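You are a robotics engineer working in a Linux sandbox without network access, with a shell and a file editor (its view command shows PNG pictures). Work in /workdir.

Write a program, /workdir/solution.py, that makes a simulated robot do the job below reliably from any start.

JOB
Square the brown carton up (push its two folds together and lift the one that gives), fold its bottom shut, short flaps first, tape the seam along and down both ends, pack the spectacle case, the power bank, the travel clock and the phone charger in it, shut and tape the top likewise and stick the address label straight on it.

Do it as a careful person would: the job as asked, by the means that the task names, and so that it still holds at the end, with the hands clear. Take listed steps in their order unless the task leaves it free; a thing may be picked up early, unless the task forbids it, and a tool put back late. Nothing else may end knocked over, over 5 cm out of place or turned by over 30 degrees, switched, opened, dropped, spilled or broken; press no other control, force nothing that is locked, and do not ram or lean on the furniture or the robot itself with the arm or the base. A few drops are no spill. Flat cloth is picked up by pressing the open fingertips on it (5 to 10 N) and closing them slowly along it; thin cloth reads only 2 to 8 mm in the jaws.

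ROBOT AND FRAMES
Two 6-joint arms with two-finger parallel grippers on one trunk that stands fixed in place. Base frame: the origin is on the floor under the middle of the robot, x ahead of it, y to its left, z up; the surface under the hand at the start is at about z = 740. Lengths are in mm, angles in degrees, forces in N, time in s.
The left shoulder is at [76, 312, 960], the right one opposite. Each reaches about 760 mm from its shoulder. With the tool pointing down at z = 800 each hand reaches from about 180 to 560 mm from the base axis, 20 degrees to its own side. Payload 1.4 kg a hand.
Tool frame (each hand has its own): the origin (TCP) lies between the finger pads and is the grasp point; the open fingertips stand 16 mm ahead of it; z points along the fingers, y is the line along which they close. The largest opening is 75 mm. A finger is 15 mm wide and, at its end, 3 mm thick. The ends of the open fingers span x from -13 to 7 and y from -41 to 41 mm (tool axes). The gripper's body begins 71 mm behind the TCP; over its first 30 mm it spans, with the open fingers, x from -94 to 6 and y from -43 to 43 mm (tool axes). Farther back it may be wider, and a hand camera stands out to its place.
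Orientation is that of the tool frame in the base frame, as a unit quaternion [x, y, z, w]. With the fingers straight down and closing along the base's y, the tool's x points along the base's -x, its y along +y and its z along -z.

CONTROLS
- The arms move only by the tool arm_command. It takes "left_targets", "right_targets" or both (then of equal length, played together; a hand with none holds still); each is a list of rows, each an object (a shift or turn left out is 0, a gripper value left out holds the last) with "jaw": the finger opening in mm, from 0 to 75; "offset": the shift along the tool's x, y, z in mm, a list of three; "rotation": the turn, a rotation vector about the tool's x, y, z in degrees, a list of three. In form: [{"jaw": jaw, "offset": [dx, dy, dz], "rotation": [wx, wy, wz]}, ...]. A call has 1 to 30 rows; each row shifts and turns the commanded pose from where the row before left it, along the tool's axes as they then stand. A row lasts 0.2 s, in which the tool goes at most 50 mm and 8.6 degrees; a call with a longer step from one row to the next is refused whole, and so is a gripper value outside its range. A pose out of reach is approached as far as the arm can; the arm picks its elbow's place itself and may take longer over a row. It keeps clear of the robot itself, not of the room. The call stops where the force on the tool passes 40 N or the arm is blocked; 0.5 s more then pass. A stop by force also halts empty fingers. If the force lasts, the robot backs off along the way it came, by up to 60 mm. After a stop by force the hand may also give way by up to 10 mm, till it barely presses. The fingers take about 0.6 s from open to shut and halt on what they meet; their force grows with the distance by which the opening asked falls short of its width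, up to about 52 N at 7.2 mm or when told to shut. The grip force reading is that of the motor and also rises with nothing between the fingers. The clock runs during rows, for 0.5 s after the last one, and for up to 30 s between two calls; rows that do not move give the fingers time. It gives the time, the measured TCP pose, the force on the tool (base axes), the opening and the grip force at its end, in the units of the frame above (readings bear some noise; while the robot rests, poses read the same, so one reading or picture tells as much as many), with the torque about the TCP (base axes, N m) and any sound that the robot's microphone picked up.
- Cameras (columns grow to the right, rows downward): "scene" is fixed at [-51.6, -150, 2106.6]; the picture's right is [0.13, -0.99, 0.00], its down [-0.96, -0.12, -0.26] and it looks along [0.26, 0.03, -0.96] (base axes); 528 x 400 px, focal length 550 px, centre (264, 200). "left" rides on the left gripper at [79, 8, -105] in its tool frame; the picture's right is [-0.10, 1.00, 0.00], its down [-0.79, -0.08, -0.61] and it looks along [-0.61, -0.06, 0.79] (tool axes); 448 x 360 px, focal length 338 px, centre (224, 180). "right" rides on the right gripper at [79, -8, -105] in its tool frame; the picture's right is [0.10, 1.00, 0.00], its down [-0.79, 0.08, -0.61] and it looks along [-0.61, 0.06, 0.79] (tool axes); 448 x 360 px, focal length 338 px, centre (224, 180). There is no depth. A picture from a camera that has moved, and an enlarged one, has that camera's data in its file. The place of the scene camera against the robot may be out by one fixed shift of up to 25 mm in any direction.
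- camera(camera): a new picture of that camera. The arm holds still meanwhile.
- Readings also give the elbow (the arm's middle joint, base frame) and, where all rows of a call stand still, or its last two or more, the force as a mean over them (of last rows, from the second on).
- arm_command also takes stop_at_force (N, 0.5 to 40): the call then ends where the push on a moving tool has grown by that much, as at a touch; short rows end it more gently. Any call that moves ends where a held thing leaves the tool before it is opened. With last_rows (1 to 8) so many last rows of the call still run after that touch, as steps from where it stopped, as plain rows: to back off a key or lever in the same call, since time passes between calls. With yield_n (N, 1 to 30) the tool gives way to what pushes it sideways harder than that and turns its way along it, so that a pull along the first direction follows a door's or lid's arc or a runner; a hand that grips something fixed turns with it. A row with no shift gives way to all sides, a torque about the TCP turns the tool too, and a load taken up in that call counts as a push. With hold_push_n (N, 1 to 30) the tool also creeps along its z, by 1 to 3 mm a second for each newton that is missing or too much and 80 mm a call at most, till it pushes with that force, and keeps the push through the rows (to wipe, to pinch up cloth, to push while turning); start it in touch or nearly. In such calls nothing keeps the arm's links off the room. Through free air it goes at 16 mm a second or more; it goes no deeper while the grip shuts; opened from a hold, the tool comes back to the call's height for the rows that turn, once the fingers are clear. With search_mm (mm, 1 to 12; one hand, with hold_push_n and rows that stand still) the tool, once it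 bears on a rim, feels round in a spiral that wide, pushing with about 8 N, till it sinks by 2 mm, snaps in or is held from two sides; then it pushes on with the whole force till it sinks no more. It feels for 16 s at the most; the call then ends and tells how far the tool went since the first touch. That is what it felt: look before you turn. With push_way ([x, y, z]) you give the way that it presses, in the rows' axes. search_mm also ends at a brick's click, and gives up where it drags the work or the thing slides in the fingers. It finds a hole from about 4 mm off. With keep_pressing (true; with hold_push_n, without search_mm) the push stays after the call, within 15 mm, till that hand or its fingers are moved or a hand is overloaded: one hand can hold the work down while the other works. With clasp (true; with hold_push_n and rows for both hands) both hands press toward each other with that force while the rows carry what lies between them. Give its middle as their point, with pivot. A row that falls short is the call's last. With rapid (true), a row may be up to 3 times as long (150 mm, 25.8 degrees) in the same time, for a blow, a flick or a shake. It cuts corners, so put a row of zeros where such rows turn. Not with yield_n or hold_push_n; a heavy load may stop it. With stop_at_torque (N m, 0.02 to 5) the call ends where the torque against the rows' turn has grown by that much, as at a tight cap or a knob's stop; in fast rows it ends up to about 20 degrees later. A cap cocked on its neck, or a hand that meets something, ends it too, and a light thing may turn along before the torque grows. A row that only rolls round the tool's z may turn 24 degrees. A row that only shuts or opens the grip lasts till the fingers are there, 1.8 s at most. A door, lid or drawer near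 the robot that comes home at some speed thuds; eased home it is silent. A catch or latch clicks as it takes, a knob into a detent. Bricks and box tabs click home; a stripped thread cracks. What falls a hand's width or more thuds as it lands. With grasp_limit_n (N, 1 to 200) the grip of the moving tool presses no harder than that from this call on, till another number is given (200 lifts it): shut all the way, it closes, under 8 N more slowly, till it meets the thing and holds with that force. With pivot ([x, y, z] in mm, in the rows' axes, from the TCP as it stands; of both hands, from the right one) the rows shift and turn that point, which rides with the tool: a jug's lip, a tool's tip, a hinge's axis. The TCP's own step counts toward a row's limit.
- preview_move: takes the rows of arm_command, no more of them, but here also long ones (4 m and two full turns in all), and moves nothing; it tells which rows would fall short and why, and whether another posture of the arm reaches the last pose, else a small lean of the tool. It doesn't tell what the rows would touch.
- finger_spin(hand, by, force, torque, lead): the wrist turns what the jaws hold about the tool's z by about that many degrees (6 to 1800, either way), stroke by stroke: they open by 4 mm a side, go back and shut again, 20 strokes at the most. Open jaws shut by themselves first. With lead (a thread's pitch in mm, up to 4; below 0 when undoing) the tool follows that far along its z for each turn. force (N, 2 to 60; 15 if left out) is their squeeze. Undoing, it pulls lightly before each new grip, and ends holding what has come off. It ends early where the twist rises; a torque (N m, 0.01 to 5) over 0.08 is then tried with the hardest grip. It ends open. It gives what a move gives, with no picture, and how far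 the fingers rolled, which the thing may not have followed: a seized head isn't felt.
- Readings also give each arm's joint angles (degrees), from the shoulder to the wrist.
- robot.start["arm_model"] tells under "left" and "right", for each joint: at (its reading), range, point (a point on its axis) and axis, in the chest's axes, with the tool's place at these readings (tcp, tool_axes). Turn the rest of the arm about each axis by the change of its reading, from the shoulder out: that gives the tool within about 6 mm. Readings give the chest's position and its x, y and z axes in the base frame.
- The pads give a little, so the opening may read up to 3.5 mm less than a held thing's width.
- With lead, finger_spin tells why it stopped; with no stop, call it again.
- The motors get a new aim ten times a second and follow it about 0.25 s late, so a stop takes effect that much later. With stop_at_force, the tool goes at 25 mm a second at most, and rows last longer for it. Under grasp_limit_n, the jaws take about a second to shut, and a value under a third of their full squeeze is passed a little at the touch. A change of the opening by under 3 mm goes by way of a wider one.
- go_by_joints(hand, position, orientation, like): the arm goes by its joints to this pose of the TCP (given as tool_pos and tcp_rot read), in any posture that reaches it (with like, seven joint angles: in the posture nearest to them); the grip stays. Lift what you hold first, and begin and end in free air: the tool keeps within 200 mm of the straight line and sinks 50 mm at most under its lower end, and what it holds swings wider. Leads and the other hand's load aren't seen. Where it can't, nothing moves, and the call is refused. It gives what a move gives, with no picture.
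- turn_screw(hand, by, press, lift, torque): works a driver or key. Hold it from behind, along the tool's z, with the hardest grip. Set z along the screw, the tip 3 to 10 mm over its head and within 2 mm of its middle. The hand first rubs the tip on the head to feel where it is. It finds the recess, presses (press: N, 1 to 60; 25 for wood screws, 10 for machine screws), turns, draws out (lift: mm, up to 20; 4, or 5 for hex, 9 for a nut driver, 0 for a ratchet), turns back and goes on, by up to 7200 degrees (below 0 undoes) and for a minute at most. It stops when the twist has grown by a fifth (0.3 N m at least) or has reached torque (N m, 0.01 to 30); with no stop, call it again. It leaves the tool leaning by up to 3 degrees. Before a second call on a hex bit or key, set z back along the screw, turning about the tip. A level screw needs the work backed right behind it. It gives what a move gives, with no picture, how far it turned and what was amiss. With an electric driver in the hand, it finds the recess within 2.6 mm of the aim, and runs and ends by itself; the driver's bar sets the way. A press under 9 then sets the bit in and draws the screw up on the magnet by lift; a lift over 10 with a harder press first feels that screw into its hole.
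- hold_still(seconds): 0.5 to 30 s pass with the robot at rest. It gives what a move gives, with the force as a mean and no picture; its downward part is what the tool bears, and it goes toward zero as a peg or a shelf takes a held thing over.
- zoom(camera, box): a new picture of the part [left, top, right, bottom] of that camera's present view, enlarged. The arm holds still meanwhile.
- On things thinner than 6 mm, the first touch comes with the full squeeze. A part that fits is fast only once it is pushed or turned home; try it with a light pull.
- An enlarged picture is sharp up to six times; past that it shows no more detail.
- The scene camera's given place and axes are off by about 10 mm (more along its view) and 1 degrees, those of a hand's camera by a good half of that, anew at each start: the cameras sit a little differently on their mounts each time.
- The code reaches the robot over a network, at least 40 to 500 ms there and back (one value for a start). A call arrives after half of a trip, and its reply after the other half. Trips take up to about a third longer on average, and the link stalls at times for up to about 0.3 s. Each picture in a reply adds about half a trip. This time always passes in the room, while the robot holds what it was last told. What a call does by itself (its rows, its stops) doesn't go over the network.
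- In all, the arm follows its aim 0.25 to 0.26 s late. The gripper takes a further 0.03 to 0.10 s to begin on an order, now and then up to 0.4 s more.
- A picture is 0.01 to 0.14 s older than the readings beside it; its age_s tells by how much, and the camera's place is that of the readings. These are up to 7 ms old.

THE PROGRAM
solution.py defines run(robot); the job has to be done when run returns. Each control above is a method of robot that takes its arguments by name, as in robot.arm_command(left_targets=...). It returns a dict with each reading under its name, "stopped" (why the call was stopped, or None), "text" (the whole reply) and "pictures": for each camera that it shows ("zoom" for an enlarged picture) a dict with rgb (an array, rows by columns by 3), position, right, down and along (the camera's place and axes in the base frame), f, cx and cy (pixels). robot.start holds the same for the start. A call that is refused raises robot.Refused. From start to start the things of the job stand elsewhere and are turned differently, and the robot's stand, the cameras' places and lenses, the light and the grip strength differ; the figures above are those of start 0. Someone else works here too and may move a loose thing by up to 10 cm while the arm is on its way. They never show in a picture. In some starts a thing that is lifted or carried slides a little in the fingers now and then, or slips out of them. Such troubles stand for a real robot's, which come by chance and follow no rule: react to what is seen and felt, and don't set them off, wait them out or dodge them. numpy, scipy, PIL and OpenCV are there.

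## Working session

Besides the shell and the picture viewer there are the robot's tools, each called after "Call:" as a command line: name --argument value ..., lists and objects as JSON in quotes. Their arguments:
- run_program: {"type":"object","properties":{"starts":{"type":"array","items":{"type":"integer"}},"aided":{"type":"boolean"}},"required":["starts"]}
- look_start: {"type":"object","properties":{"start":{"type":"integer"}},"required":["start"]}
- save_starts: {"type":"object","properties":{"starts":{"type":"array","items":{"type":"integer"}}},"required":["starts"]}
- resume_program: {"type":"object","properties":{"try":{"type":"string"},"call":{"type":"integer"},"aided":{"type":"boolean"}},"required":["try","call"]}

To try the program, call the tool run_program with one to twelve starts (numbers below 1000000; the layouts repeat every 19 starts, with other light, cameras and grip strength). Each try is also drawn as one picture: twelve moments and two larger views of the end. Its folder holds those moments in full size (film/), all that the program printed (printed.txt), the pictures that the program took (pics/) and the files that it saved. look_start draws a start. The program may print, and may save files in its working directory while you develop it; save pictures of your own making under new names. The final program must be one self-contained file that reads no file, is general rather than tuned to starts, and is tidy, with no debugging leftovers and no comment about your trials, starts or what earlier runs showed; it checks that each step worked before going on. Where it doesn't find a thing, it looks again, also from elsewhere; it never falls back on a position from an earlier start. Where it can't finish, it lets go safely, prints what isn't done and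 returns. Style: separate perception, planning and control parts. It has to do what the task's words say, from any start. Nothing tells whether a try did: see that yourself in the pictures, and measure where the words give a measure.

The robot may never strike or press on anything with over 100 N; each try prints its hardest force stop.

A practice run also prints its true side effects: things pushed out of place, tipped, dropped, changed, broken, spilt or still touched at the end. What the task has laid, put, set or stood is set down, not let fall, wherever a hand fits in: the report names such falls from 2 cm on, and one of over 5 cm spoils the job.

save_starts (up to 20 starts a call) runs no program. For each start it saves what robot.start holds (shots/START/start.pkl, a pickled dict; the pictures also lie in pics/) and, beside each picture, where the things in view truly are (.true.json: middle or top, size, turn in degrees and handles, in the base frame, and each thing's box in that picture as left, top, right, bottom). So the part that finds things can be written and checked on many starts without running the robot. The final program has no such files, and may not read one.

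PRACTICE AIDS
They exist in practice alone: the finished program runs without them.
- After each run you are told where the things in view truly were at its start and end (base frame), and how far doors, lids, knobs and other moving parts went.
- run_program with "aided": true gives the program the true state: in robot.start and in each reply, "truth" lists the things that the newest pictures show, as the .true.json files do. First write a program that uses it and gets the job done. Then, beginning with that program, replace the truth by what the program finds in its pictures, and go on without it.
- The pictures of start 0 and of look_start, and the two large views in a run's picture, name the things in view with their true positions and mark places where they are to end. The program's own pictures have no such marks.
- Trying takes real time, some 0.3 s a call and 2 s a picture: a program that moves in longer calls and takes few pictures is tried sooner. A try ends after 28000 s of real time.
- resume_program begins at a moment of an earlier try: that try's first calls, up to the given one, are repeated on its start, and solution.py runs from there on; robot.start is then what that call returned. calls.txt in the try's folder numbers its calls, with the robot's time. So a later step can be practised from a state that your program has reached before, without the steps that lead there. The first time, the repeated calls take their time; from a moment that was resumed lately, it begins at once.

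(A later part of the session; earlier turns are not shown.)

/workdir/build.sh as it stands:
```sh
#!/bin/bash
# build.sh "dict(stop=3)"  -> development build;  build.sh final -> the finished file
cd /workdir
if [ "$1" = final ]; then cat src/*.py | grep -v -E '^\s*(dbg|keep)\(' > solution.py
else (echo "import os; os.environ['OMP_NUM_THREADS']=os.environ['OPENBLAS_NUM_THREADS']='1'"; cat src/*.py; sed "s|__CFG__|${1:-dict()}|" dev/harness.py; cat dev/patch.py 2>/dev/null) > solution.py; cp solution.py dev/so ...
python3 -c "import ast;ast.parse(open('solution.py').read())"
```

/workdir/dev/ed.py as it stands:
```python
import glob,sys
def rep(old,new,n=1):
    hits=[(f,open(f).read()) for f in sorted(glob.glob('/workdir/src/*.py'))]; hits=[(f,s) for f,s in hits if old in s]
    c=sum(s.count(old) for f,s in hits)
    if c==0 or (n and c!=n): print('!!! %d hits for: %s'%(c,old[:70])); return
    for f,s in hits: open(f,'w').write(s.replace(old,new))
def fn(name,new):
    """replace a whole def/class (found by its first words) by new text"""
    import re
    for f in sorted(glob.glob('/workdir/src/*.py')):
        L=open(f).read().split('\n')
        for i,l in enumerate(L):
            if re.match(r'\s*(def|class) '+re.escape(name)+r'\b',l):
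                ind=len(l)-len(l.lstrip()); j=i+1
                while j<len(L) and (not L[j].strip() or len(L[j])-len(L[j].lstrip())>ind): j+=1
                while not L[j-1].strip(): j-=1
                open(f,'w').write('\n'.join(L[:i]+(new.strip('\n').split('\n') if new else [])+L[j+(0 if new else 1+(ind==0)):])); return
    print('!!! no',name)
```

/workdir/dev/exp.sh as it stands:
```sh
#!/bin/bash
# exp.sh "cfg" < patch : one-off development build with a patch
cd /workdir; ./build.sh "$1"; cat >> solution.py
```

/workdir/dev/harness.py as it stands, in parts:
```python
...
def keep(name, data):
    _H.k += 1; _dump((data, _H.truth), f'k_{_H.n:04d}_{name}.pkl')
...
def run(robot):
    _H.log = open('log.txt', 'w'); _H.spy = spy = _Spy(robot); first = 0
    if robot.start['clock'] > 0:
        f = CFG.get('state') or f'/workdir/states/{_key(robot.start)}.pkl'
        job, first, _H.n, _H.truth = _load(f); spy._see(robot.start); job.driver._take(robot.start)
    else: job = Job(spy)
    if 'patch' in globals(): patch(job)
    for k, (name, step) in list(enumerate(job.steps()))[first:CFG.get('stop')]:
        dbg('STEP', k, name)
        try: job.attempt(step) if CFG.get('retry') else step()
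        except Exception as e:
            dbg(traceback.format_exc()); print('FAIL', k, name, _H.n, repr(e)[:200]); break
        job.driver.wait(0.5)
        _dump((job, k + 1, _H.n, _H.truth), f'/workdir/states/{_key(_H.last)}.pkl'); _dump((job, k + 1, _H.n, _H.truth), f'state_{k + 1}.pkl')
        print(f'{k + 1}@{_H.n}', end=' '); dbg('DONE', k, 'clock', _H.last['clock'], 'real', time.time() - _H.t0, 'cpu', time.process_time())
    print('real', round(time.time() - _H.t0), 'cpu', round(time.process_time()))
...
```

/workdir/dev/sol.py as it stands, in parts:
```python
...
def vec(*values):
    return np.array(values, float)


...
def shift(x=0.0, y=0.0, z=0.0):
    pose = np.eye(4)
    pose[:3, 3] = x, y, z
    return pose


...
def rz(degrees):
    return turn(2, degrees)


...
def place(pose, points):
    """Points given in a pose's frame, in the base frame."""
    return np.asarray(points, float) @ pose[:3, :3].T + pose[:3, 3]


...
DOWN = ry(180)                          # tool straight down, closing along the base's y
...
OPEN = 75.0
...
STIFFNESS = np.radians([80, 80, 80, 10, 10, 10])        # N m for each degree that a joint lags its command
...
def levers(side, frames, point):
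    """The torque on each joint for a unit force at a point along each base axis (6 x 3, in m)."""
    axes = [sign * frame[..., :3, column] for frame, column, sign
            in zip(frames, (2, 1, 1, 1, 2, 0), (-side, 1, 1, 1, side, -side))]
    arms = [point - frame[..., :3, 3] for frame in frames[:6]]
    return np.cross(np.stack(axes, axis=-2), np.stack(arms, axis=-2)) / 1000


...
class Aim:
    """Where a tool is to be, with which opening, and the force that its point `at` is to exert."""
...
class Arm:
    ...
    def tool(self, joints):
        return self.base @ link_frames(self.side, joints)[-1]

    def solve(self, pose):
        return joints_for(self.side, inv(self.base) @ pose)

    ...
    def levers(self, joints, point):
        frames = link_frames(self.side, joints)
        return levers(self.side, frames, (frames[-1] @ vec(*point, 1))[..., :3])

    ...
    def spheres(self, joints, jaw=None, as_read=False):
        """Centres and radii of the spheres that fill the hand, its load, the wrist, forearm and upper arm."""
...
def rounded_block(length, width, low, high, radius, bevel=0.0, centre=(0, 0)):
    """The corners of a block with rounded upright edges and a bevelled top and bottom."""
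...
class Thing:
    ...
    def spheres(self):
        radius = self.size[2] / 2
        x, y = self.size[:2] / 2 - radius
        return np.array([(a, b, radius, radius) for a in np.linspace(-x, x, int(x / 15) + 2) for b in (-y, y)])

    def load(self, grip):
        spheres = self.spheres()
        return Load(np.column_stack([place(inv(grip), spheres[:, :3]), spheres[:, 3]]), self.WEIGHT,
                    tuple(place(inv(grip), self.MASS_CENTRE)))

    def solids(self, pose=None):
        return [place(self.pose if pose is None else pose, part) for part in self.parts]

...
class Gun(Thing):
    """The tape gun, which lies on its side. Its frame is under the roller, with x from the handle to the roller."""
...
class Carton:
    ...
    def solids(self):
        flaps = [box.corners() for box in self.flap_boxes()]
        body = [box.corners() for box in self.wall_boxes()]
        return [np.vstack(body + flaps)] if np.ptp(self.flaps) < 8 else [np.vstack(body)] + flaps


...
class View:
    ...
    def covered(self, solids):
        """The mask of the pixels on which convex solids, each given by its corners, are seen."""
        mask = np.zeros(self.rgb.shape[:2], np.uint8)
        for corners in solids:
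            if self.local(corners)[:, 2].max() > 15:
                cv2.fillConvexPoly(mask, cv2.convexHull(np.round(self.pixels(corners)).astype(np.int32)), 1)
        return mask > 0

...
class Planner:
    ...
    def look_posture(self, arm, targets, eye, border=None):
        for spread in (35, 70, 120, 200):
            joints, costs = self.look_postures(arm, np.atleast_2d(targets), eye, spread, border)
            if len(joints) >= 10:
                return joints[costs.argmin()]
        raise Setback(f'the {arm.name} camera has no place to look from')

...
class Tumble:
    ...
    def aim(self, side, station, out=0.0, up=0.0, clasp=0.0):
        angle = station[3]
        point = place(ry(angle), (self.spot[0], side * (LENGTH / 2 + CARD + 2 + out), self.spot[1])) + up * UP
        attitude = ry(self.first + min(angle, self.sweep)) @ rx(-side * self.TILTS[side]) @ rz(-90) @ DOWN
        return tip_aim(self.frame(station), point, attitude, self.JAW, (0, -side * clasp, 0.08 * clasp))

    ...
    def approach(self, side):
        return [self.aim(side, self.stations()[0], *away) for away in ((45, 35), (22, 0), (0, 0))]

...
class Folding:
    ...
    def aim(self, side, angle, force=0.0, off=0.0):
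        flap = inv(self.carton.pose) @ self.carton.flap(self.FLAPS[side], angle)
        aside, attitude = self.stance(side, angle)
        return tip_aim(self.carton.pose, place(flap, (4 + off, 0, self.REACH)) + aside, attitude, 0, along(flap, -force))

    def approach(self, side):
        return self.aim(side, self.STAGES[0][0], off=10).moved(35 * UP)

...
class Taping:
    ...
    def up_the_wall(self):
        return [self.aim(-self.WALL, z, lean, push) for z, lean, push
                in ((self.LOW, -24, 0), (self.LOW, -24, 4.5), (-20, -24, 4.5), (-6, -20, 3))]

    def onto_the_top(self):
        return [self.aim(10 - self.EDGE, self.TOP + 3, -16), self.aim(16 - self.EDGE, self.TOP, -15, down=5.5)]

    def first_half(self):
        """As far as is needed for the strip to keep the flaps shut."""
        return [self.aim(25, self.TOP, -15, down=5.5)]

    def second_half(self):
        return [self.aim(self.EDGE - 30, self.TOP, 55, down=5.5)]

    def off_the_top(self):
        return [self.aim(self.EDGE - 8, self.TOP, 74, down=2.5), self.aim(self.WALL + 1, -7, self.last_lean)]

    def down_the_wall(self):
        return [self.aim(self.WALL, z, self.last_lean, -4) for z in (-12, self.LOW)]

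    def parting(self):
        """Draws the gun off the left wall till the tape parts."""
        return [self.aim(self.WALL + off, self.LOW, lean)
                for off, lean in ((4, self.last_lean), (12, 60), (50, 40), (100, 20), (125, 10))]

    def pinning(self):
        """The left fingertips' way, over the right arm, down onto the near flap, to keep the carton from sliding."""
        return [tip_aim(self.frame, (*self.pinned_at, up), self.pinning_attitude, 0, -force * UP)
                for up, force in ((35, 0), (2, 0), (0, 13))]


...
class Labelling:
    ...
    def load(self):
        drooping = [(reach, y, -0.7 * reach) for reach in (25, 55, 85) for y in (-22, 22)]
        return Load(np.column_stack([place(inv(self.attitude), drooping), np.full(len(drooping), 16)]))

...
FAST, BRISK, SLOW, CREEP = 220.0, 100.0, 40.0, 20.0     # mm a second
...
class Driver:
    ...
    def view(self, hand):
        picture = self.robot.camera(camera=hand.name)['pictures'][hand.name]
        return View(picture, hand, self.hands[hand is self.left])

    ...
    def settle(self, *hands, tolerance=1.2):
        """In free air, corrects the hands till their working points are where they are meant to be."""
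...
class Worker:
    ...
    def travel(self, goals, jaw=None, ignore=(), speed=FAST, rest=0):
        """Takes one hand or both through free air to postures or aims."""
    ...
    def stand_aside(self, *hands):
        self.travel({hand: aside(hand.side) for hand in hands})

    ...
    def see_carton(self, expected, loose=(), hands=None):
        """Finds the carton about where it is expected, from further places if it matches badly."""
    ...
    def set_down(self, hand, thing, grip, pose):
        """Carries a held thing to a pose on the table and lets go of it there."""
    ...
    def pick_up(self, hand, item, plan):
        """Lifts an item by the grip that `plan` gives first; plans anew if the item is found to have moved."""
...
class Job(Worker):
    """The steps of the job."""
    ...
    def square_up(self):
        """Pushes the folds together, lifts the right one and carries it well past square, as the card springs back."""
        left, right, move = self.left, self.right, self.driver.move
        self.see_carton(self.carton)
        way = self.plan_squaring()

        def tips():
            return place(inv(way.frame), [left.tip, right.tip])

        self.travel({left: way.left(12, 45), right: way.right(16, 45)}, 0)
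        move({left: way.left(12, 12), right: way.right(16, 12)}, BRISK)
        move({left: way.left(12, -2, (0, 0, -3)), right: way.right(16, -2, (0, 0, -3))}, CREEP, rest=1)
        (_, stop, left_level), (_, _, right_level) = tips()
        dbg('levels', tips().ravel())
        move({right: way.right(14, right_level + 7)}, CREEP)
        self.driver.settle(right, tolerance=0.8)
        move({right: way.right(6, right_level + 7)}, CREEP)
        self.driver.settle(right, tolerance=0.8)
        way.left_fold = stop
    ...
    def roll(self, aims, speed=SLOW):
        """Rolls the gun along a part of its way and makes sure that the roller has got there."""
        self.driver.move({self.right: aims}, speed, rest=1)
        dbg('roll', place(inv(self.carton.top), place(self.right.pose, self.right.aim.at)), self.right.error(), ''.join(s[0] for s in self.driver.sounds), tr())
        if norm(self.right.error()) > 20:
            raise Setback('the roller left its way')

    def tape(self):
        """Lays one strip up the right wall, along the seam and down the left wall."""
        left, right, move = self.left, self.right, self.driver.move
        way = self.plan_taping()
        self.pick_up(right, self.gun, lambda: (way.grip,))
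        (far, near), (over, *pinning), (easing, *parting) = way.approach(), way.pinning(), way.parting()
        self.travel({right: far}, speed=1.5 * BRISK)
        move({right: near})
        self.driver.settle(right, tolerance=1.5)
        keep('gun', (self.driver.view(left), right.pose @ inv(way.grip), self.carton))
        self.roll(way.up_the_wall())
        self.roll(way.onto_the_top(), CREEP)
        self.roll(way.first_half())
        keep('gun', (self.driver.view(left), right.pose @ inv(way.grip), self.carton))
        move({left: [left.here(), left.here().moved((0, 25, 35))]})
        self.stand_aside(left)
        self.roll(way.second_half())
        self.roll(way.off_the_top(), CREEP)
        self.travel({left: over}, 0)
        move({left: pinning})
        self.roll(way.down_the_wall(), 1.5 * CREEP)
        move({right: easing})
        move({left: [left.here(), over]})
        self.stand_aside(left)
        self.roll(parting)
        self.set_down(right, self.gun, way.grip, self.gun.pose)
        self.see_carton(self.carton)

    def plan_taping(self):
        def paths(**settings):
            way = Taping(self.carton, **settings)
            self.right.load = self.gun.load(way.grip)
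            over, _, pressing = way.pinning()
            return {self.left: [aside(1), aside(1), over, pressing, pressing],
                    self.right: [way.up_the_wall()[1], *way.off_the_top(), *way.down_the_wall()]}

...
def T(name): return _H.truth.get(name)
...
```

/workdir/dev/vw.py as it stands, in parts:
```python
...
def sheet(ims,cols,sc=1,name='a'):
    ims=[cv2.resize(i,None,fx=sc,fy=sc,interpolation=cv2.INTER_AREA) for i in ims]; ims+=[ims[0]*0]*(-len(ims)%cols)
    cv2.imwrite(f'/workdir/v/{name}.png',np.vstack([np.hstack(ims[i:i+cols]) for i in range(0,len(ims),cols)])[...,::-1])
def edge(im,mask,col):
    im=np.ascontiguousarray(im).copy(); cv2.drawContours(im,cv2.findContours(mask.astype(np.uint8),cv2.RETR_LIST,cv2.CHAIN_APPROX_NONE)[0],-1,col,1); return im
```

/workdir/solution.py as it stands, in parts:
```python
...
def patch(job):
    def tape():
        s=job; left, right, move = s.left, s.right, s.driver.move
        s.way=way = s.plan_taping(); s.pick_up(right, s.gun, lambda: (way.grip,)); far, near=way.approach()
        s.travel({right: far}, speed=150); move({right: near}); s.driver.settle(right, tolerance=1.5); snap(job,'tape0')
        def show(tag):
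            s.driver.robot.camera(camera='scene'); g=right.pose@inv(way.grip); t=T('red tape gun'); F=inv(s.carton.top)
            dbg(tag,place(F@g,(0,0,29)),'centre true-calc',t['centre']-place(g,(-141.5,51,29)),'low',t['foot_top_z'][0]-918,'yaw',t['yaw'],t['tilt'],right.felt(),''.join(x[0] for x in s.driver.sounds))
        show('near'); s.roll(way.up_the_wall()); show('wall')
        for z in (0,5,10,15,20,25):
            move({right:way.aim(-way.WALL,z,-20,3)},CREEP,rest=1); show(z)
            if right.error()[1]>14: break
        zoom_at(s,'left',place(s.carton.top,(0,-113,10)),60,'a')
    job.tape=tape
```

Call:
resume_program --try "070_start9" --call 183 --aided true

```text
start 9: the program ran to its end; ended at 421 s after 14 calls; force stops 0; side effects: lost carton back bottom is still touched; lost carton front bottom is still touched; lost gun is still touched; picture: runs/072_start9/film.png
truly, at the start (base frame, mm): spectacle case middle [219.0, 194.0, 757.0], turned 149.0 degrees; brown carton inside top [295.0, -145.0, 818.0], turned -90.0 degrees; power bank middle [363.0, 45.0, 751.0], turned 102.0 degrees; travel clock middle [380.0, 220.0, 753.0], turned 115.0 degrees; phone charger middle [497.0, 243.0, 754.0], turned 21.0 degrees; address label middle [510.0, 120.0, 815.0], turned -90.0 degrees; brown carton left bottom flap middle [255.0, -110.0, 748.0], turned to 0.0 degrees (shut 90.0, open 0.0); brown carton left wall middle [340.0, -110.0, 748.0], turned to 2.0 degrees (shut 90.0, open 0.0); brown carton front bottom flap middle [251.0, -145.0, 742.0], turned to 0.0 degrees (shut 90.0, open 0.0); brown carton left top flap middle [425.0, -110.0, 748.0], turned to 0.0 degrees (shut 90.0, open 0.0); brown carton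 back wall middle [340.0, -295.0, 751.0], turned to 178.0 degrees (shut 90.0, open 0.0); brown carton back bottom flap middle [251.0, -295.0, 751.0], turned to 0.0 degrees (shut 90.0, open 0.0); brown carton front top flap middle [429.0, -145.0, 742.0], turned to 0.0 degrees (shut 90.0, open 0.0); brown carton back top flap middle [429.0, -295.0, 751.0], turned to 0.0 degrees (shut 90.0, open 0.0); carton leaflet middle [569.0, -210.0, 883.0], turned -90.0 degrees; label feeder middle [536.0, 120.0, 777.0], turned -90.0 degrees
truly, at the end (base frame, mm): brown carton middle [328.0, -124.0, 866.0], turned -90.0 degrees; spectacle case middle [219.0, 194.0, 757.0], turned 149.0 degrees; brown carton inside top [405.0, -125.0, 911.0], turned -90.0 degrees; power bank middle [327.0, 312.0, 751.0], turned 134.0 degrees; travel clock middle [380.0, 220.0, 753.0], turned 115.0 degrees; address label middle [510.0, 120.0, 815.0], turned -90.0 degrees; brown carton left bottom flap middle [406.0, -49.0, 911.0], turned to 93.9 degrees (shut 90.0, open 0.0); brown carton left wall middle [405.0, -11.0, 866.0], turned to 91.2 degrees (shut 90.0, open 0.0); red tape gun middle [393.0, -364.0, 966.0], turned 82.0 degrees; brown carton front bottom flap middle [366.0, -125.0, 917.0], turned to 90.7 degrees (shut 90.0, open 0.0); brown carton back bottom flap middle [443.0, -122.0, 917.0], turned to 90.5 degrees (shut 90.0, open 0.0); brown carton right bottom flap middle [403.0, -197.0, 908.0], turned to 97.7 degrees (shut 90.0, open 0.0); brown carton front top flap middle [328.0, -124.0, 778.0], turned to -0.4 degrees (shut 90.0, open 0.0); brown carton right wall middle [404.0, -235.0, 866.0], turned to 91.2 degrees (shut 90.0, open 0.0); label feeder middle [536.0, 120.0,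 777.0], turned -90.0 degrees; carton leaflet middle [569.0, -210.0, 883.0], turned -90.0 degrees
truly, parts that move: brown carton left bottom flap turns from 90 (shut) to 0 (open) degrees: 0 at the start, 0 to 93.9 on the way, 93.9 at the end; brown carton left wall turns from 90 (shut) to 0 (open) degrees: 2 at the start, 2 to 91.2 on the way, 91.2 at the end; brown carton front bottom flap turns from 90 (shut) to 0 (open) degrees: 0 at the start, 0 to 90.7 on the way, 90.7 at the end; brown carton left top flap turns from 90 (shut) to 0 (open) degrees: 0 at the start, 0 to 0 on the way, 0 at the end; brown carton back wall turns from 90 (shut) to 0 (open) degrees: 178 at the start, 88.8 to 178 on the way, 88.8 at the end; brown carton back bottom flap turns from 90 (shut) to 0 (open) degrees: 0 at the start, 0 to 90.5 on the way, 90.5 at the end; brown carton front top flap turns from 90 (shut) to 0 (open) degrees: 0 at the start, -0.4 to 0 on the way, -0.4 at the end; brown carton back top flap turns from 90 (shut) to 0 (open) degrees: 0 at the start, 0 to 0 on the way, 0 at the end
FAIL 9 taping the bottom 197 AttributeError("Can't get local object 'patch.<locals>.tape'")
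real 47 cpu 4
```

```bash
cd /workdir && dev/l; dev/py <<'EOF'
job,*_=load('/workdir/states/tape0.pkl'); w=job.way; r=job.right
for a in w.up_the_wall()[1:]+w.onto_the_top()+w.first_half()+w.second_half()+w.off_the_top()+w.down_the_wall():
    q=r.solve(a.pose); print(q,np.array(a.force),place(r.tool(q+r.levers(q,a.at)@vec(*a.force)/STIFFNESS),a.at)-place(a.pose,a.at))
EOF
```

```text
== runs/072_start9
# 183 taping {tilt=4.2 last_lean=83.9 x=-55.3 y=9.6 yaw=-75.2 pitch=-24.2 roll=18.1} 0.6 
# 185 spot tape gun 0.6 388,-595/17 err 3.2,1.0/-1.7
# 188 grasp [-0.2 1.1 -1.2]Traceback (most recent call last):
  File "/tmp/_s8959.py", line 2, in <module>
    job,*_=load('/workdir/states/tape0.pkl'); w=job.way; r=job.right
           ~~~~^^^^^^^^^^^^^^^^^^^^^^^^^^^^^
  File "/workdir/dev/sol.py", line 2180, in _load
    def _load(f): return _U(open(f, 'rb')).load()
                         ~~~~~~~~~~~~~~~~~~~~~~^^
EOFError: Ran out of input
```

```bash
cd /workdir && sed -i 's/^    def tape():$/    def tape(job):/; s/^    job.tape=tape/    Job.tape=tape/' solution.py
```

```text
(no output)
```

Call:
resume_program --try "070_start9" --call 183 --aided true

```text
start 9: the program ran to its end; ended at 432 s after 27 calls; force stops 0; side effects: lost carton back bottom is still touched; lost carton front bottom is still touched; lost gun is still touched; picture: runs/073_start9/film.png
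truly, at the start (base frame, mm): spectacle case middle [219.0, 194.0, 757.0], turned 149.0 degrees; brown carton inside top [295.0, -145.0, 818.0], turned -90.0 degrees; power bank middle [363.0, 45.0, 751.0], turned 102.0 degrees; travel clock middle [380.0, 220.0, 753.0], turned 115.0 degrees; phone charger middle [497.0, 243.0, 754.0], turned 21.0 degrees; address label middle [510.0, 120.0, 815.0], turned -90.0 degrees; brown carton left bottom flap middle [255.0, -110.0, 748.0], turned to 0.0 degrees (shut 90.0, open 0.0); brown carton left wall middle [340.0, -110.0, 748.0], turned to 2.0 degrees (shut 90.0, open 0.0); brown carton front bottom flap middle [251.0, -145.0, 742.0], turned to 0.0 degrees (shut 90.0, open 0.0); brown carton left top flap middle [425.0, -110.0, 748.0], turned to 0.0 degrees (shut 90.0, open 0.0); brown carton back wall middle [340.0, -295.0, 751.0], turned to 178.0 degrees (shut 90.0, open 0.0); brown carton back bottom flap middle [251.0, -295.0, 751.0], turned to 0.0 degrees (shut 90.0, open 0.0); brown carton front top flap middle [429.0, -145.0, 742.0], turned to 0.0 degrees (shut 90.0, open 0.0); brown carton back top flap middle [429.0, -295.0, 751.0], turned to 0.0 degrees (shut 90.0, open 0.0); carton leaflet middle [569.0, -210.0, 883.0], turned -90.0 degrees; label feeder middle [536.0, 120.0, 777.0], turned -90.0 degrees
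truly, at the end (base frame, mm): brown carton middle [328.0, -124.0, 866.0], turned -90.0 degrees; spectacle case middle [219.0, 194.0, 757.0], turned 149.0 degrees; brown carton inside top [405.0, -125.0, 911.0], turned -90.0 degrees; power bank middle [327.0, 312.0, 751.0], turned 134.0 degrees; travel clock middle [380.0, 220.0, 753.0], turned 115.0 degrees; address label middle [510.0, 120.0, 815.0], turned -90.0 degrees; brown carton left bottom flap middle [406.0, -49.0, 911.0], turned to 93.9 degrees (shut 90.0, open 0.0); brown carton left wall middle [405.0, -11.0, 866.0], turned to 91.2 degrees (shut 90.0, open 0.0); red tape gun middle [390.0, -333.0, 1045.0], turned 84.0 degrees; brown carton front bottom flap middle [366.0, -125.0, 917.0], turned to 90.7 degrees (shut 90.0, open 0.0); brown carton back bottom flap middle [443.0, -122.0, 917.0], turned to 90.5 degrees (shut 90.0, open 0.0); brown carton right bottom flap middle [404.0, -197.0, 908.0], turned to 97.7 degrees (shut 90.0, open 0.0); brown carton front top flap middle [328.0, -124.0, 778.0], turned to -0.4 degrees (shut 90.0, open 0.0); brown carton right wall middle [404.0, -235.0, 866.0], turned to 91.2 degrees (shut 90.0, open 0.0); label feeder middle [536.0, 120.0, 777.0], turned -90.0 degrees; carton leaflet middle [569.0, -210.0, 883.0], turned -90.0 degrees
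truly, parts that move: brown carton left bottom flap turns from 90 (shut) to 0 (open) degrees: 0 at the start, 0 to 93.9 on the way, 93.9 at the end; brown carton left wall turns from 90 (shut) to 0 (open) degrees: 2 at the start, 2 to 91.2 on the way, 91.2 at the end; brown carton front bottom flap turns from 90 (shut) to 0 (open) degrees: 0 at the start, 0 to 90.7 on the way, 90.7 at the end; brown carton left top flap turns from 90 (shut) to 0 (open) degrees: 0 at the start, 0 to 0 on the way, 0 at the end; brown carton back wall turns from 90 (shut) to 0 (open) degrees: 178 at the start, 88.8 to 178 on the way, 88.8 at the end; brown carton back bottom flap turns from 90 (shut) to 0 (open) degrees: 0 at the start, 0 to 90.5 on the way, 90.5 at the end; brown carton front top flap turns from 90 (shut) to 0 (open) degrees: 0 at the start, -0.4 to 0 on the way, -0.4 at the end; brown carton back top flap turns from 90 (shut) to 0 (open) degrees: 0 at the start, 0 to 0 on the way, 0 at the end
tape0 @ 196
10@210 real 71 cpu 4
```

```bash
cd /workdir && dev/l; dev/py <<'EOF'
job,*_=load('/workdir/states/tape0.pkl'); w=job.way; r=job.right
for a in w.up_the_wall()[1:]+w.onto_the_top()+w.first_half()+w.second_half()+w.off_the_top()+w.down_the_wall():
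    q=r.solve(a.pose); print(q,np.array(a.force),place(r.tool(q+r.levers(q,a.at)@vec(*a.force)/STIFFNESS),a.at)-place(a.pose,a.at))
EOF
```

```text
== runs/073_start9
# 183 taping {tilt=4.2 last_lean=83.9 x=-55.3 y=9.6 yaw=-75.2 pitch=-24.2 roll=18.1} 0.6 
# 185 spot tape gun 0.6 387,-595/17 err 1.7,0.7/-1.6
# 189 grasp [-0.4 1.8 -0.2]
# 197 near [0.2 -137.3 -57.3] centre true-calc [-7.4 -0.8 -0.9] low -116.0 yaw 80.0 93 [1.7 0.8 -0.9] 
# 198 roll [-5.5 -120.1 -8.1] [-5.4 5.4 -2.1] r bbf:90 carton 328,-124,866 y-90 t90 fbf:91 lw:91
# 199 wall [-5.5 -120.1 -8.1] centre true-calc [-8.3 -0.8 -1.2] low -61.0 yaw 82.0 92 [1.6 3.1 -0.8] r
# 201 0 [-6. -119.9 -3.7] centre true-calc [-8.2 -1.8 -0.4] low -57.0 yaw 83.0 92 [0.6 2.6 0.2] r
# 203 5 [-6.3 -120.1 2.3] centre true-calc [-8.7 -0.8 -0.7] low -50.0 yaw 82.0 92 [1. 2.8 0. ] r
# 205 10 [-6.1 -113.6 12. ] centre true-calc [-9.3 -1.2 -1.5] low -43.0 yaw 83.0 93 [0.8 2. -0.4] rr
# 207 15 [-7.5 -110.5 15.3] centre true-calc [-9.2 -0.3 -0.9] low -40.0 yaw 84.0 92 [0.1 1.3 0.1] rr
[-22.1 -28.9 160.3 -37.2  67.2  20.2] [0.1 4.5 0. ] [-21.9  41.    5.1]
[-22.1 -33.9 153.1 -24.9  67.2  20.2] [0.1 4.5 0. ] [-21.1  40.7   5.5]
[-17.6 -37.  149.  -17.9  71.9  16.5] [0. 3. 0.] [-12.1  27.9   3.2]
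[ -5.7 -39.7 143.6  -9.8  84.   13.4] [0. 0. 0.] [ 0. -0. -0.]
[ -2.5 -39.9 143.9 -10.   87.3  12.6] [ 0.   0.  -5.5] [-43.1  -9.9 -50.8]
[ 32.8 -30.2 139.9 -14.8 122.5  15.4] [ 0.   0.  -5.5] [-42.3 -38.1 -60.5]
[ 68.2  36.2  84.9 -23.6 162.3 -50.2] [ 0.   0.  -5.5] [  2.8  19.  -29.7]
[ 70.6  56.6  66.3 -28.9 165.4 -72.4] [ 0.   0.  -2.5] [  1.5   7.4 -19.2]
[ 71.7  72.5  49.9 -31.1 166.6 -84.9] [0. 0. 0.] [0. 0. 0.]
[ 71.7  72.8  50.5 -32.  166.6 -84.9] [-0. -4.  0.] [-11.7 -17.6   6.4]
[ 71.7  79.1  48.5 -36.4 166.6 -84.9] [-0. -4.  0.] [-11.9 -18.1   5.6]
```

```bash
cd /workdir && python3 - <<'EOF'
import sys; sys.path.insert(0,'dev')
from ed import *
rep("(-20, -24, 4.5), (-6, -20, 3))]","(-20, -24, 4.5), (-6, -20, 3.5))]")
rep("[self.aim(10 - self.EDGE, self.TOP + 3, -16), self.aim(16 - self.EDGE, self.TOP, -15, down=5.5)]","[self.aim(-self.WALL, self.TOP, -19, 3.5), self.aim(18 - self.EDGE, self.TOP, -16, 1.2)]")
rep("return [self.aim(25, self.TOP, -15, down=5.5)]","return [self.aim(y, self.TOP, -15, 0.6, 5.5) for y in (30 - self.EDGE, 25)]")
rep('''        left, right, move = self.left, self.right, self.driver.move
        way = self.plan_taping()
        self.pick_up(right, self.gun, lambda: (way.grip,))
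        (far, near), (over, *pinning), (easing, *parting) = way.approach(), way.pinning(), way.parting()
        self.travel({right: far}, speed=1.5 * BRISK)
        move({right: near})
        self.driver.settle(right, tolerance=1.5)
        keep('gun', (self.driver.view(left), right.pose @ inv(way.grip), self.carton))
''','''        way = self.plan_taping()
        self.pick_up(self.right, self.gun, lambda: (way.grip,))
        far, near = way.approach()
        self.travel({self.right: far}, speed=1.5 * BRISK)
        self.driver.move({self.right: near})
        self.driver.settle(self.right, tolerance=1.5)
        self.lay_strip(way)
        self.set_down(self.right, self.gun, way.grip, self.gun.pose)
        self.see_carton(self.carton)

    def lay_strip(self, way):
        left, right, move = self.left, self.right, self.driver.move
        (over, *pinning), (easing, *parting) = way.pinning(), way.parting()
''')
rep('''        self.roll(parting)
        self.set_down(right, self.gun, way.grip, self.gun.pose)
        self.see_carton(self.carton)
''','''        self.roll(parting)
''')
EOF
cat > dev/p_tape.py <<'EOF'
def patch(job):
    def go():
        job.lay_strip(job.way); job.set_down(job.right, job.gun, job.way.grip, job.gun.pose); job.see_carton(job.carton)
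    steps=Job.steps; Job.steps=lambda s:[('tape',go)]
EOF
dev/exp.sh "dict(stop=10,state='/workdir/states/tape0.pkl')" < dev/p_tape.py
cat > dev/vlast.py <<'EOF'
f=sorted(glob.glob(sorted(glob.glob('/workdir/runs/*'))[-1]+'/k_*carton.pkl'))
(e,views,loose,found),T=load(f[-1]); sheet([v.rgb for v in views[:2]],2,1.4)
EOF
```

```text
(no output)
```

Call:
resume_program --try "073_start9" --call 196 --aided true

```text
start 9: the program ran to its end; ended at 459 s after 11 calls; force stops 0; side effects: lost carton front bottom is still touched; lost gun is still touched; picture: runs/074_start9/film.png
truly, at the start (base frame, mm): spectacle case middle [219.0, 194.0, 757.0], turned 149.0 degrees; brown carton inside top [295.0, -145.0, 818.0], turned -90.0 degrees; power bank middle [363.0, 45.0, 751.0], turned 102.0 degrees; travel clock middle [380.0, 220.0, 753.0], turned 115.0 degrees; phone charger middle [497.0, 243.0, 754.0], turned 21.0 degrees; address label middle [510.0, 120.0, 815.0], turned -90.0 degrees; brown carton left bottom flap middle [255.0, -110.0, 748.0], turned to 0.0 degrees (shut 90.0, open 0.0); brown carton left wall middle [340.0, -110.0, 748.0], turned to 2.0 degrees (shut 90.0, open 0.0); brown carton front bottom flap middle [251.0, -145.0, 742.0], turned to 0.0 degrees (shut 90.0, open 0.0); brown carton left top flap middle [425.0, -110.0, 748.0], turned to 0.0 degrees (shut 90.0, open 0.0); brown carton back wall middle [340.0, -295.0, 751.0], turned to 178.0 degrees (shut 90.0, open 0.0); brown carton back bottom flap middle [251.0, -295.0, 751.0], turned to 0.0 degrees (shut 90.0, open 0.0); brown carton front top flap middle [429.0, -145.0, 742.0], turned to 0.0 degrees (shut 90.0, open 0.0); brown carton back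 top flap middle [429.0, -295.0, 751.0], turned to 0.0 degrees (shut 90.0, open 0.0); carton leaflet middle [569.0, -210.0, 883.0], turned -90.0 degrees; label feeder middle [536.0, 120.0, 777.0], turned -90.0 degrees
truly, at the end (base frame, mm): brown carton middle [327.0, -125.0, 866.0], turned -90.0 degrees; brown carton inside top [403.0, -125.0, 911.0], turned -90.0 degrees; power bank middle [327.0, 312.0, 751.0], turned 134.0 degrees; phone charger middle [497.0, 243.0, 754.0], turned 21.0 degrees; address label middle [510.0, 120.0, 815.0], turned -90.0 degrees; brown carton front bottom flap middle [365.0, -125.0, 917.0], turned to 90.6 degrees (shut 90.0, open 0.0); red tape gun middle [401.0, 131.0, 957.0], turned -94.0 degrees; brown carton left bottom flap middle [405.0, -50.0, 911.0], turned to 93.4 degrees (shut 90.0, open 0.0); brown carton back bottom flap middle [442.0, -122.0, 917.0], turned to 90.3 degrees (shut 90.0, open 0.0); brown carton right bottom flap middle [402.0, -197.0, 908.0], turned to 97.7 degrees (shut 90.0, open 0.0); brown carton left wall middle [404.0, -12.0, 866.0], turned to 91.2 degrees (shut 90.0, open 0.0); brown carton right wall middle [403.0, -235.0, 866.0], turned to 91.2 degrees (shut 90.0, open 0.0); brown carton front top flap middle [327.0, -125.0, 778.0], turned to 0.4 degrees (shut 90.0, open 0.0); label feeder middle [536.0, 120.0, 777.0], turned -90.0 degrees; carton leaflet middle [569.0, -210.0, 883.0], turned -90.0 degrees
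truly, parts that move: brown carton left bottom flap turns from 90 (shut) to 0 (open) degrees: 0 at the start, 0 to 94 on the way, 93.4 at the end; brown carton left wall turns from 90 (shut) to 0 (open) degrees: 2 at the start, 2 to 91.2 on the way, 91.2 at the end; brown carton front bottom flap turns from 90 (shut) to 0 (open) degrees: 0 at the start, 0 to 90.7 on the way, 90.6 at the end; brown carton left top flap turns from 90 (shut) to 0 (open) degrees: 0 at the start, 0 to 0 on the way, 0 at the end; brown carton back wall turns from 90 (shut) to 0 (open) degrees: 178 at the start, 88.8 to 178 on the way, 88.8 at the end; brown carton back bottom flap turns from 90 (shut) to 0 (open) degrees: 0 at the start, 0 to 90.5 on the way, 90.3 at the end; brown carton front top flap turns from 90 (shut) to 0 (open) degrees: 0 at the start, -0.5 to 0.4 on the way, 0.4 at the end; brown carton back top flap turns from 90 (shut) to 0 (open) degrees: 0 at the start, 0 to 0 on the way, 0 at the end
FAIL 0 tape 207 Setback('the roller left its way')
real 111 cpu 1
```

```bash
cd /workdir && dev/l; dev/py < dev/vlast.py
```

```text
== runs/074_start9
# 197 roll [-4.3 -120.1 -8.3] [-4.3 5.4 -2.3] r bbf:90 carton 328,-124,866 y-90 t90 fbf:91 lw:91
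# 198 roll [-2.2 -83.3 17. ] [-2. 12.1 5. ] rr bbf:90 carton 328,-124,866 y-90 t90 fbf:91 lw:91
# 199 roll [5.5 27.9 18.4] [5.6 2.8 6.4] rrrrr bbf:90 carton 328,-124,866 y-90 t90 fbf:91 lw:91
# 203 roll [-1.3 80.1 8.1] [-1.3 -3.2 -3.9] rrrrrrrr bbf:90 carton 327,-124,866 y-90 t90 fbf:91 lw:91
# 204 roll [-2.5 124.3 -3.6] [-2.6 -2. 3.4] rrrrrrrr bbf:90 carton 327,-125,866 y-90 t90 fbf:91 lw:91
# 207 roll [-13.8 108.4 0.6] [-14. -16.8 58.6] rrrrrrrrr bbf:90 carton 327,-125,866 y-90 t90 fbf:91 lw:91Traceback (most recent call last):
  File "/tmp/_s9103.py", line 3, in <module>
    (e,views,loose,found),T=load(f[-1]); sheet([v.rgb for v in views[:2]],2,1.4)
                                 ~^^^^
IndexError: list index out of range
```

```bash
cd /workdir && dev/py <<'EOF'
ims=[]
for f in sorted(glob.glob('/workdir/runs/074_start9/k_*gun.pkl')):
    (v,g,c),T=load(f); gun=Gun(); im=edge(v.rgb,v.covered(gun.solids(g)+[place(g,rounded_block(24,24,4,54,12))]),(0,255,0)); ims.append(cv2.resize(im[90:330,90:390],(600,480))); print(place(g,(-141.5,51,29)),T['red tape gun'],g[:3,:3]*100)
f=sorted(glob.glob('/workdir/runs/074_start9/film/*'))
im=cv2.imread('/workdir/runs/074_start9/film.png')[...,::-1]; ims.append(cv2.resize(im[660:860,220:470],(600,480)))
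sheet(ims,2,1)
EOF
```

```text
[ 407.2 -182.8 1058.2] {'name': 'red tape gun', 'centre': [399.0, -183.0, 1056.0], 'size': [307.0, 125.0, 58.0], 'yaw': 74.0, 'tilt': 94, 'foot_top_z': [890.0, 1221.0], 'handles': [[393.0, -189.0, 1151.0]], 'n': 200} [[   2.    -1.5 -100. ]
 [  27.9  -96.     2. ]
 [ -96.   -27.9   -1.5]]
```

View /workdir/v/a.png

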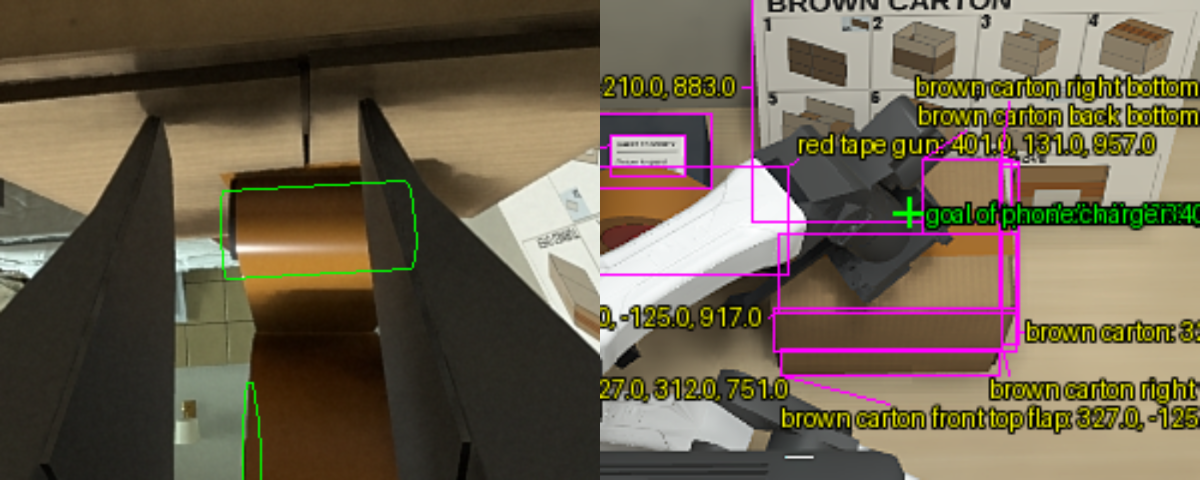

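```bash
cd /workdir && python3 - <<'EOF'
import sys; sys.path.insert(0,'dev')
from ed import *
rep("        return [self.aim(self.EDGE - 8, self.TOP, 74, down=2.5), self.aim(self.WALL + 1, -7, self.last_lean)]","""        return [self.aim(self.EDGE - 8, self.TOP, 74, down=3), self.aim(self.WALL + 1, -9, self.last_lean),
                self.aim(self.WALL + 1, -20, self.last_lean)]""")
rep("-4) for z in (-12, self.LOW)]","-4.5) for z in (-24, self.LOW - 6)]")
rep("self.aim(self.WALL + off, self.LOW, lean)\n","self.aim(self.WALL + off, self.LOW - 4, lean)\n")
rep("*way.off_the_top(), *way","*way.off_the_top()[::2], *way")
EOF
dev/exp.sh "dict(stop=10,state='/workdir/states/tape0.pkl')" < dev/p_tape.py
```

```text
(no output)
```

Call:
resume_program --try "073_start9" --call 196 --aided true

```text
start 9: the program ran to its end; ended at 499 s after 26 calls; force stops 0; side effects: none; picture: runs/075_start9/film.png
truly, at the start (base frame, mm): spectacle case middle [219.0, 194.0, 757.0], turned 149.0 degrees; brown carton inside top [295.0, -145.0, 818.0], turned -90.0 degrees; power bank middle [363.0, 45.0, 751.0], turned 102.0 degrees; travel clock middle [380.0, 220.0, 753.0], turned 115.0 degrees; phone charger middle [497.0, 243.0, 754.0], turned 21.0 degrees; address label middle [510.0, 120.0, 815.0], turned -90.0 degrees; brown carton left bottom flap middle [255.0, -110.0, 748.0], turned to 0.0 degrees (shut 90.0, open 0.0); brown carton left wall middle [340.0, -110.0, 748.0], turned to 2.0 degrees (shut 90.0, open 0.0); brown carton front bottom flap middle [251.0, -145.0, 742.0], turned to 0.0 degrees (shut 90.0, open 0.0); brown carton left top flap middle [425.0, -110.0, 748.0], turned to 0.0 degrees (shut 90.0, open 0.0); brown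 carton back wall middle [340.0, -295.0, 751.0], turned to 178.0 degrees (shut 90.0, open 0.0); brown carton back bottom flap middle [251.0, -295.0, 751.0], turned to 0.0 degrees (shut 90.0, open 0.0); brown carton front top flap middle [429.0, -145.0, 742.0], turned to 0.0 degrees (shut 90.0, open 0.0); brown carton back top flap middle [429.0, -295.0, 751.0], turned to 0.0 degrees (shut 90.0, open 0.0); carton leaflet middle [569.0, -210.0, 883.0], turned -90.0 degrees; label feeder middle [536.0, 120.0, 777.0], turned -90.0 degrees
truly, at the end (base frame, mm): brown carton middle [327.0, -131.0, 866.0], turned -91.0 degrees; spectacle case middle [219.0, 194.0, 757.0], turned 149.0 degrees; brown carton inside top [404.0, -133.0, 911.0], turned -91.0 degrees; power bank middle [327.0, 312.0, 751.0], turned 134.0 degrees; travel clock middle [380.0, 220.0, 753.0], turned 115.0 degrees; phone charger middle [497.0, 243.0, 754.0], turned 21.0 degrees; address label middle [510.0, 120.0, 815.0], turned -90.0 degrees; brown carton right bottom flap middle [401.0, -205.0, 908.0], turned to 97.7 degrees (shut 90.0, open 0.0); brown carton front bottom flap middle [365.0, -132.0, 917.0], turned to 90.6 degrees (shut 90.0, open 0.0); brown carton right wall middle [401.0, -243.0, 866.0], turned to 91.2 degrees (shut 90.0, open 0.0); brown carton back bottom flap middle [442.0, -130.0, 917.0], turned to 90.3 degrees (shut 90.0, open 0.0); brown carton left bottom flap middle [406.0, -57.0, 911.0], turned to 93.4 degrees (shut 90.0, open 0.0); brown carton left wall middle [406.0, -19.0, 866.0], turned to 91.2 degrees (shut 90.0, open 0.0); brown carton right top flap middle [401.0, -243.0, 782.0], turned to 0.0 degrees (shut 90.0, open 0.0); brown carton back wall middle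 [481.0, -131.0, 866.0], turned to 88.8 degrees (shut 90.0, open 0.0); brown carton front top flap middle [327.0, -131.0, 778.0], turned to 0.6 degrees (shut 90.0, open 0.0)
truly, parts that move: brown carton left bottom flap turns from 90 (shut) to 0 (open) degrees: 0 at the start, 0 to 94 on the way, 93.4 at the end; brown carton left wall turns from 90 (shut) to 0 (open) degrees: 2 at the start, 2 to 91.2 on the way, 91.2 at the end; brown carton front bottom flap turns from 90 (shut) to 0 (open) degrees: 0 at the start, 0 to 90.7 on the way, 90.6 at the end; brown carton left top flap turns from 90 (shut) to 0 (open) degrees: 0 at the start, 0 to 1.1 on the way, 1.1 at the end; brown carton back wall turns from 90 (shut) to 0 (open) degrees: 178 at the start, 88.8 to 178 on the way, 88.8 at the end; brown carton back bottom flap turns from 90 (shut) to 0 (open) degrees: 0 at the start, 0 to 90.5 on the way, 90.3 at the end; brown carton front top flap turns from 90 (shut) to 0 (open) degrees: 0 at the start, -0.4 to 0.6 on the way, 0.6 at the end; brown carton back top flap turns from 90 (shut) to 0 (open) degrees: 0 at the start, 0 to 0 on the way, 0 at the end
1@222 real 108 cpu 3
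```

```bash
cd /workdir && dev/l; dev/py < dev/vlast.py
```

```text
== runs/075_start9
# 197 roll [-4.3 -120.1 -8.3] [-4.3 5.4 -2.3] r bbf:90 carton 328,-124,866 y-90 t90 fbf:91 lw:91
# 198 roll [-2.2 -83.3 17. ] [-2. 12.1 5. ] rr bbf:90 carton 328,-124,866 y-90 t90 fbf:91 lw:91
# 199 roll [4.8 27.9 17.7] [4.9 2.8 5.7] rrrrr bbf:90 carton 328,-124,866 y-90 t90 fbf:91 lw:91
# 203 roll [-1.1 82. 8.1] [-1.1 -1.4 -3.9] rrrrrrrr bbf:90 carton 327,-124,866 y-90 t90 fbf:91 lw:91
# 204 roll [-2.8 124.2 -16.4] [-2.9 -2.2 3.6] rrrrrrrr bbf:90 carton 327,-129,866 y-90 t90 fbf:91 lw:91
# 207 roll [-8.1 121.5 -60. ] [-8.1 -3.8 4. ] rrrrrrrrrr bbf:90 carton 327,-131,866 y-91 t90 fbf:91 lw:91
# 211 roll [1.5 248.9 -65.7] [1.5 -1.5 -3.7] rrrrrrrrrrs bbf:90 carton 327,-131,866 y-91 t90 fbf:91 lw:91
# 221 carton 0.9 406,-130/-0.8 c91.0 f[90 90 90 90] err [2.8 0.5 0. ] | bbf:90 carton 327,-131,866 y-91 t90 fbf:91 lw:91
```

View /workdir/v/a.png

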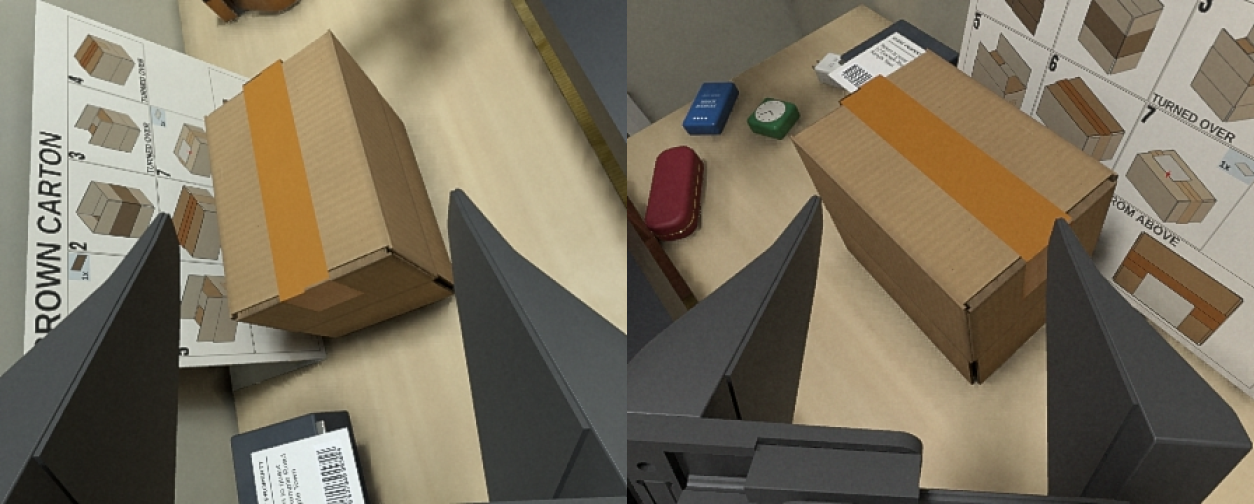

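```bash
cd /workdir
sed -i "s/job.driver._take(robot.start)$/job.driver._take(robot.start); first = CFG.get('first', first)/" dev/harness.py
dev/exp.sh "dict(stop=13,first=10,state='/workdir/runs/075_start9/state_1.pkl')" <<'EOF'
def patch(job):
    def pack(s,item):
        vs=[]
        for yaw,eye in ((0,(330,130,1010)),(90,(330,130,1010))):
            s.stand_aside(s.left); s.travel({s.right:Aim(shift(340,-330,900)@rz(yaw)@DOWN)},61,rest=2)
            s.travel({s.left:s.planner.look_posture(s.left,vec(360,-320,1000),vec(360,20,1010))},OPEN,rest=2)
            vs.append((s.driver.view(s.left),s.right.spheres(s.right.joints),s.right.pose))
        keep('hand',vs)
    Job.pack=pack
EOF
```

```text
(no output)
```

Call:
resume_program --try "075_start9" --call 222 --aided true

```text
start 9: the program ran to its end; ended at 608 s after 31 calls; force stops 0; side effects: none; picture: runs/076_start9/film.png
truly, at the start (base frame, mm): spectacle case middle [219.0, 194.0, 757.0], turned 149.0 degrees; brown carton inside top [295.0, -145.0, 818.0], turned -90.0 degrees; power bank middle [363.0, 45.0, 751.0], turned 102.0 degrees; travel clock middle [380.0, 220.0, 753.0], turned 115.0 degrees; phone charger middle [497.0, 243.0, 754.0], turned 21.0 degrees; address label middle [510.0, 120.0, 815.0], turned -90.0 degrees; brown carton left bottom flap middle [255.0, -110.0, 748.0], turned to 0.0 degrees (shut 90.0, open 0.0); brown carton left wall middle [340.0, -110.0, 748.0], turned to 2.0 degrees (shut 90.0, open 0.0); brown carton front bottom flap middle [251.0, -145.0, 742.0], turned to 0.0 degrees (shut 90.0, open 0.0); brown carton left top flap middle [425.0, -110.0, 748.0], turned to 0.0 degrees (shut 90.0, open 0.0); brown carton back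 wall middle [340.0, -295.0, 751.0], turned to 178.0 degrees (shut 90.0, open 0.0); brown carton back bottom flap middle [251.0, -295.0, 751.0], turned to 0.0 degrees (shut 90.0, open 0.0); brown carton front top flap middle [429.0, -145.0, 742.0], turned to 0.0 degrees (shut 90.0, open 0.0); brown carton back top flap middle [429.0, -295.0, 751.0], turned to 0.0 degrees (shut 90.0, open 0.0); carton leaflet middle [569.0, -210.0, 883.0], turned -90.0 degrees; label feeder middle [536.0, 120.0, 777.0], turned -90.0 degrees
truly, at the end (base frame, mm): brown carton middle [480.0, -126.0, 792.0], turned -89.0 degrees; spectacle case middle [219.0, 194.0, 757.0], turned 149.0 degrees; brown carton inside top [404.0, -127.0, 748.0], turned -89.0 degrees; travel clock middle [380.0, 220.0, 753.0], turned 115.0 degrees; address label middle [510.0, 120.0, 815.0], turned -90.0 degrees; brown carton right top flap middle [405.0, -237.0, 877.0], turned to 0.0 degrees (shut 90.0, open 0.0); brown carton back top flap middle [327.0, -124.0, 881.0], turned to 0.8 degrees (shut 90.0, open 0.0); brown carton right wall middle [404.0, -237.0, 792.0], turned to 91.2 degrees (shut 90.0, open 0.0); brown carton left top flap middle [402.0, -14.0, 877.0], turned to 1.1 degrees (shut 90.0, open 0.0); brown carton front top flap middle [480.0, -126.0, 881.0], turned to 0.3 degrees (shut 90.0, open 0.0); brown carton right bottom flap middle [405.0, -199.0, 749.0], turned to 95.2 degrees (shut 90.0, open 0.0); brown carton back wall middle [327.0, -124.0, 792.0], turned to 88.8 degrees (shut 90.0, open 0.0); brown carton left wall middle [402.0, -13.0, 792.0], turned to 91.2 degrees (shut 90.0, open 0.0); carton leaflet middle [569.0, -210.0, 883.0], turned -90.0 degrees; brown carton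 back bottom flap middle [365.0, -124.0, 742.0], turned to 90.1 degrees (shut 90.0, open 0.0); brown carton front bottom flap middle [442.0, -126.0, 742.0], turned to 90.5 degrees (shut 90.0, open 0.0)
truly, parts that move: brown carton left bottom flap turns from 90 (shut) to 0 (open) degrees: 0 at the start, 0 to 94 on the way, 92.4 at the end; brown carton left wall turns from 90 (shut) to 0 (open) degrees: 2 at the start, 2 to 91.2 on the way, 91.2 at the end; brown carton front bottom flap turns from 90 (shut) to 0 (open) degrees: 0 at the start, 0 to 90.7 on the way, 90.5 at the end; brown carton left top flap turns from 90 (shut) to 0 (open) degrees: 0 at the start, 0 to 1.1 on the way, 1.1 at the end; brown carton back wall turns from 90 (shut) to 0 (open) degrees: 178 at the start, 88.8 to 178 on the way, 88.8 at the end; brown carton back bottom flap turns from 90 (shut) to 0 (open) degrees: 0 at the start, 0 to 90.5 on the way, 90.1 at the end; brown carton front top flap turns from 90 (shut) to 0 (open) degrees: 0 at the start, -0.4 to 0.6 on the way, 0.3 at the end; brown carton back top flap turns from 90 (shut) to 0 (open) degrees: 0 at the start, 0 to 0.8 on the way, 0.8 at the end
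11@233 12@244 13@253 real 209 cpu 15
```

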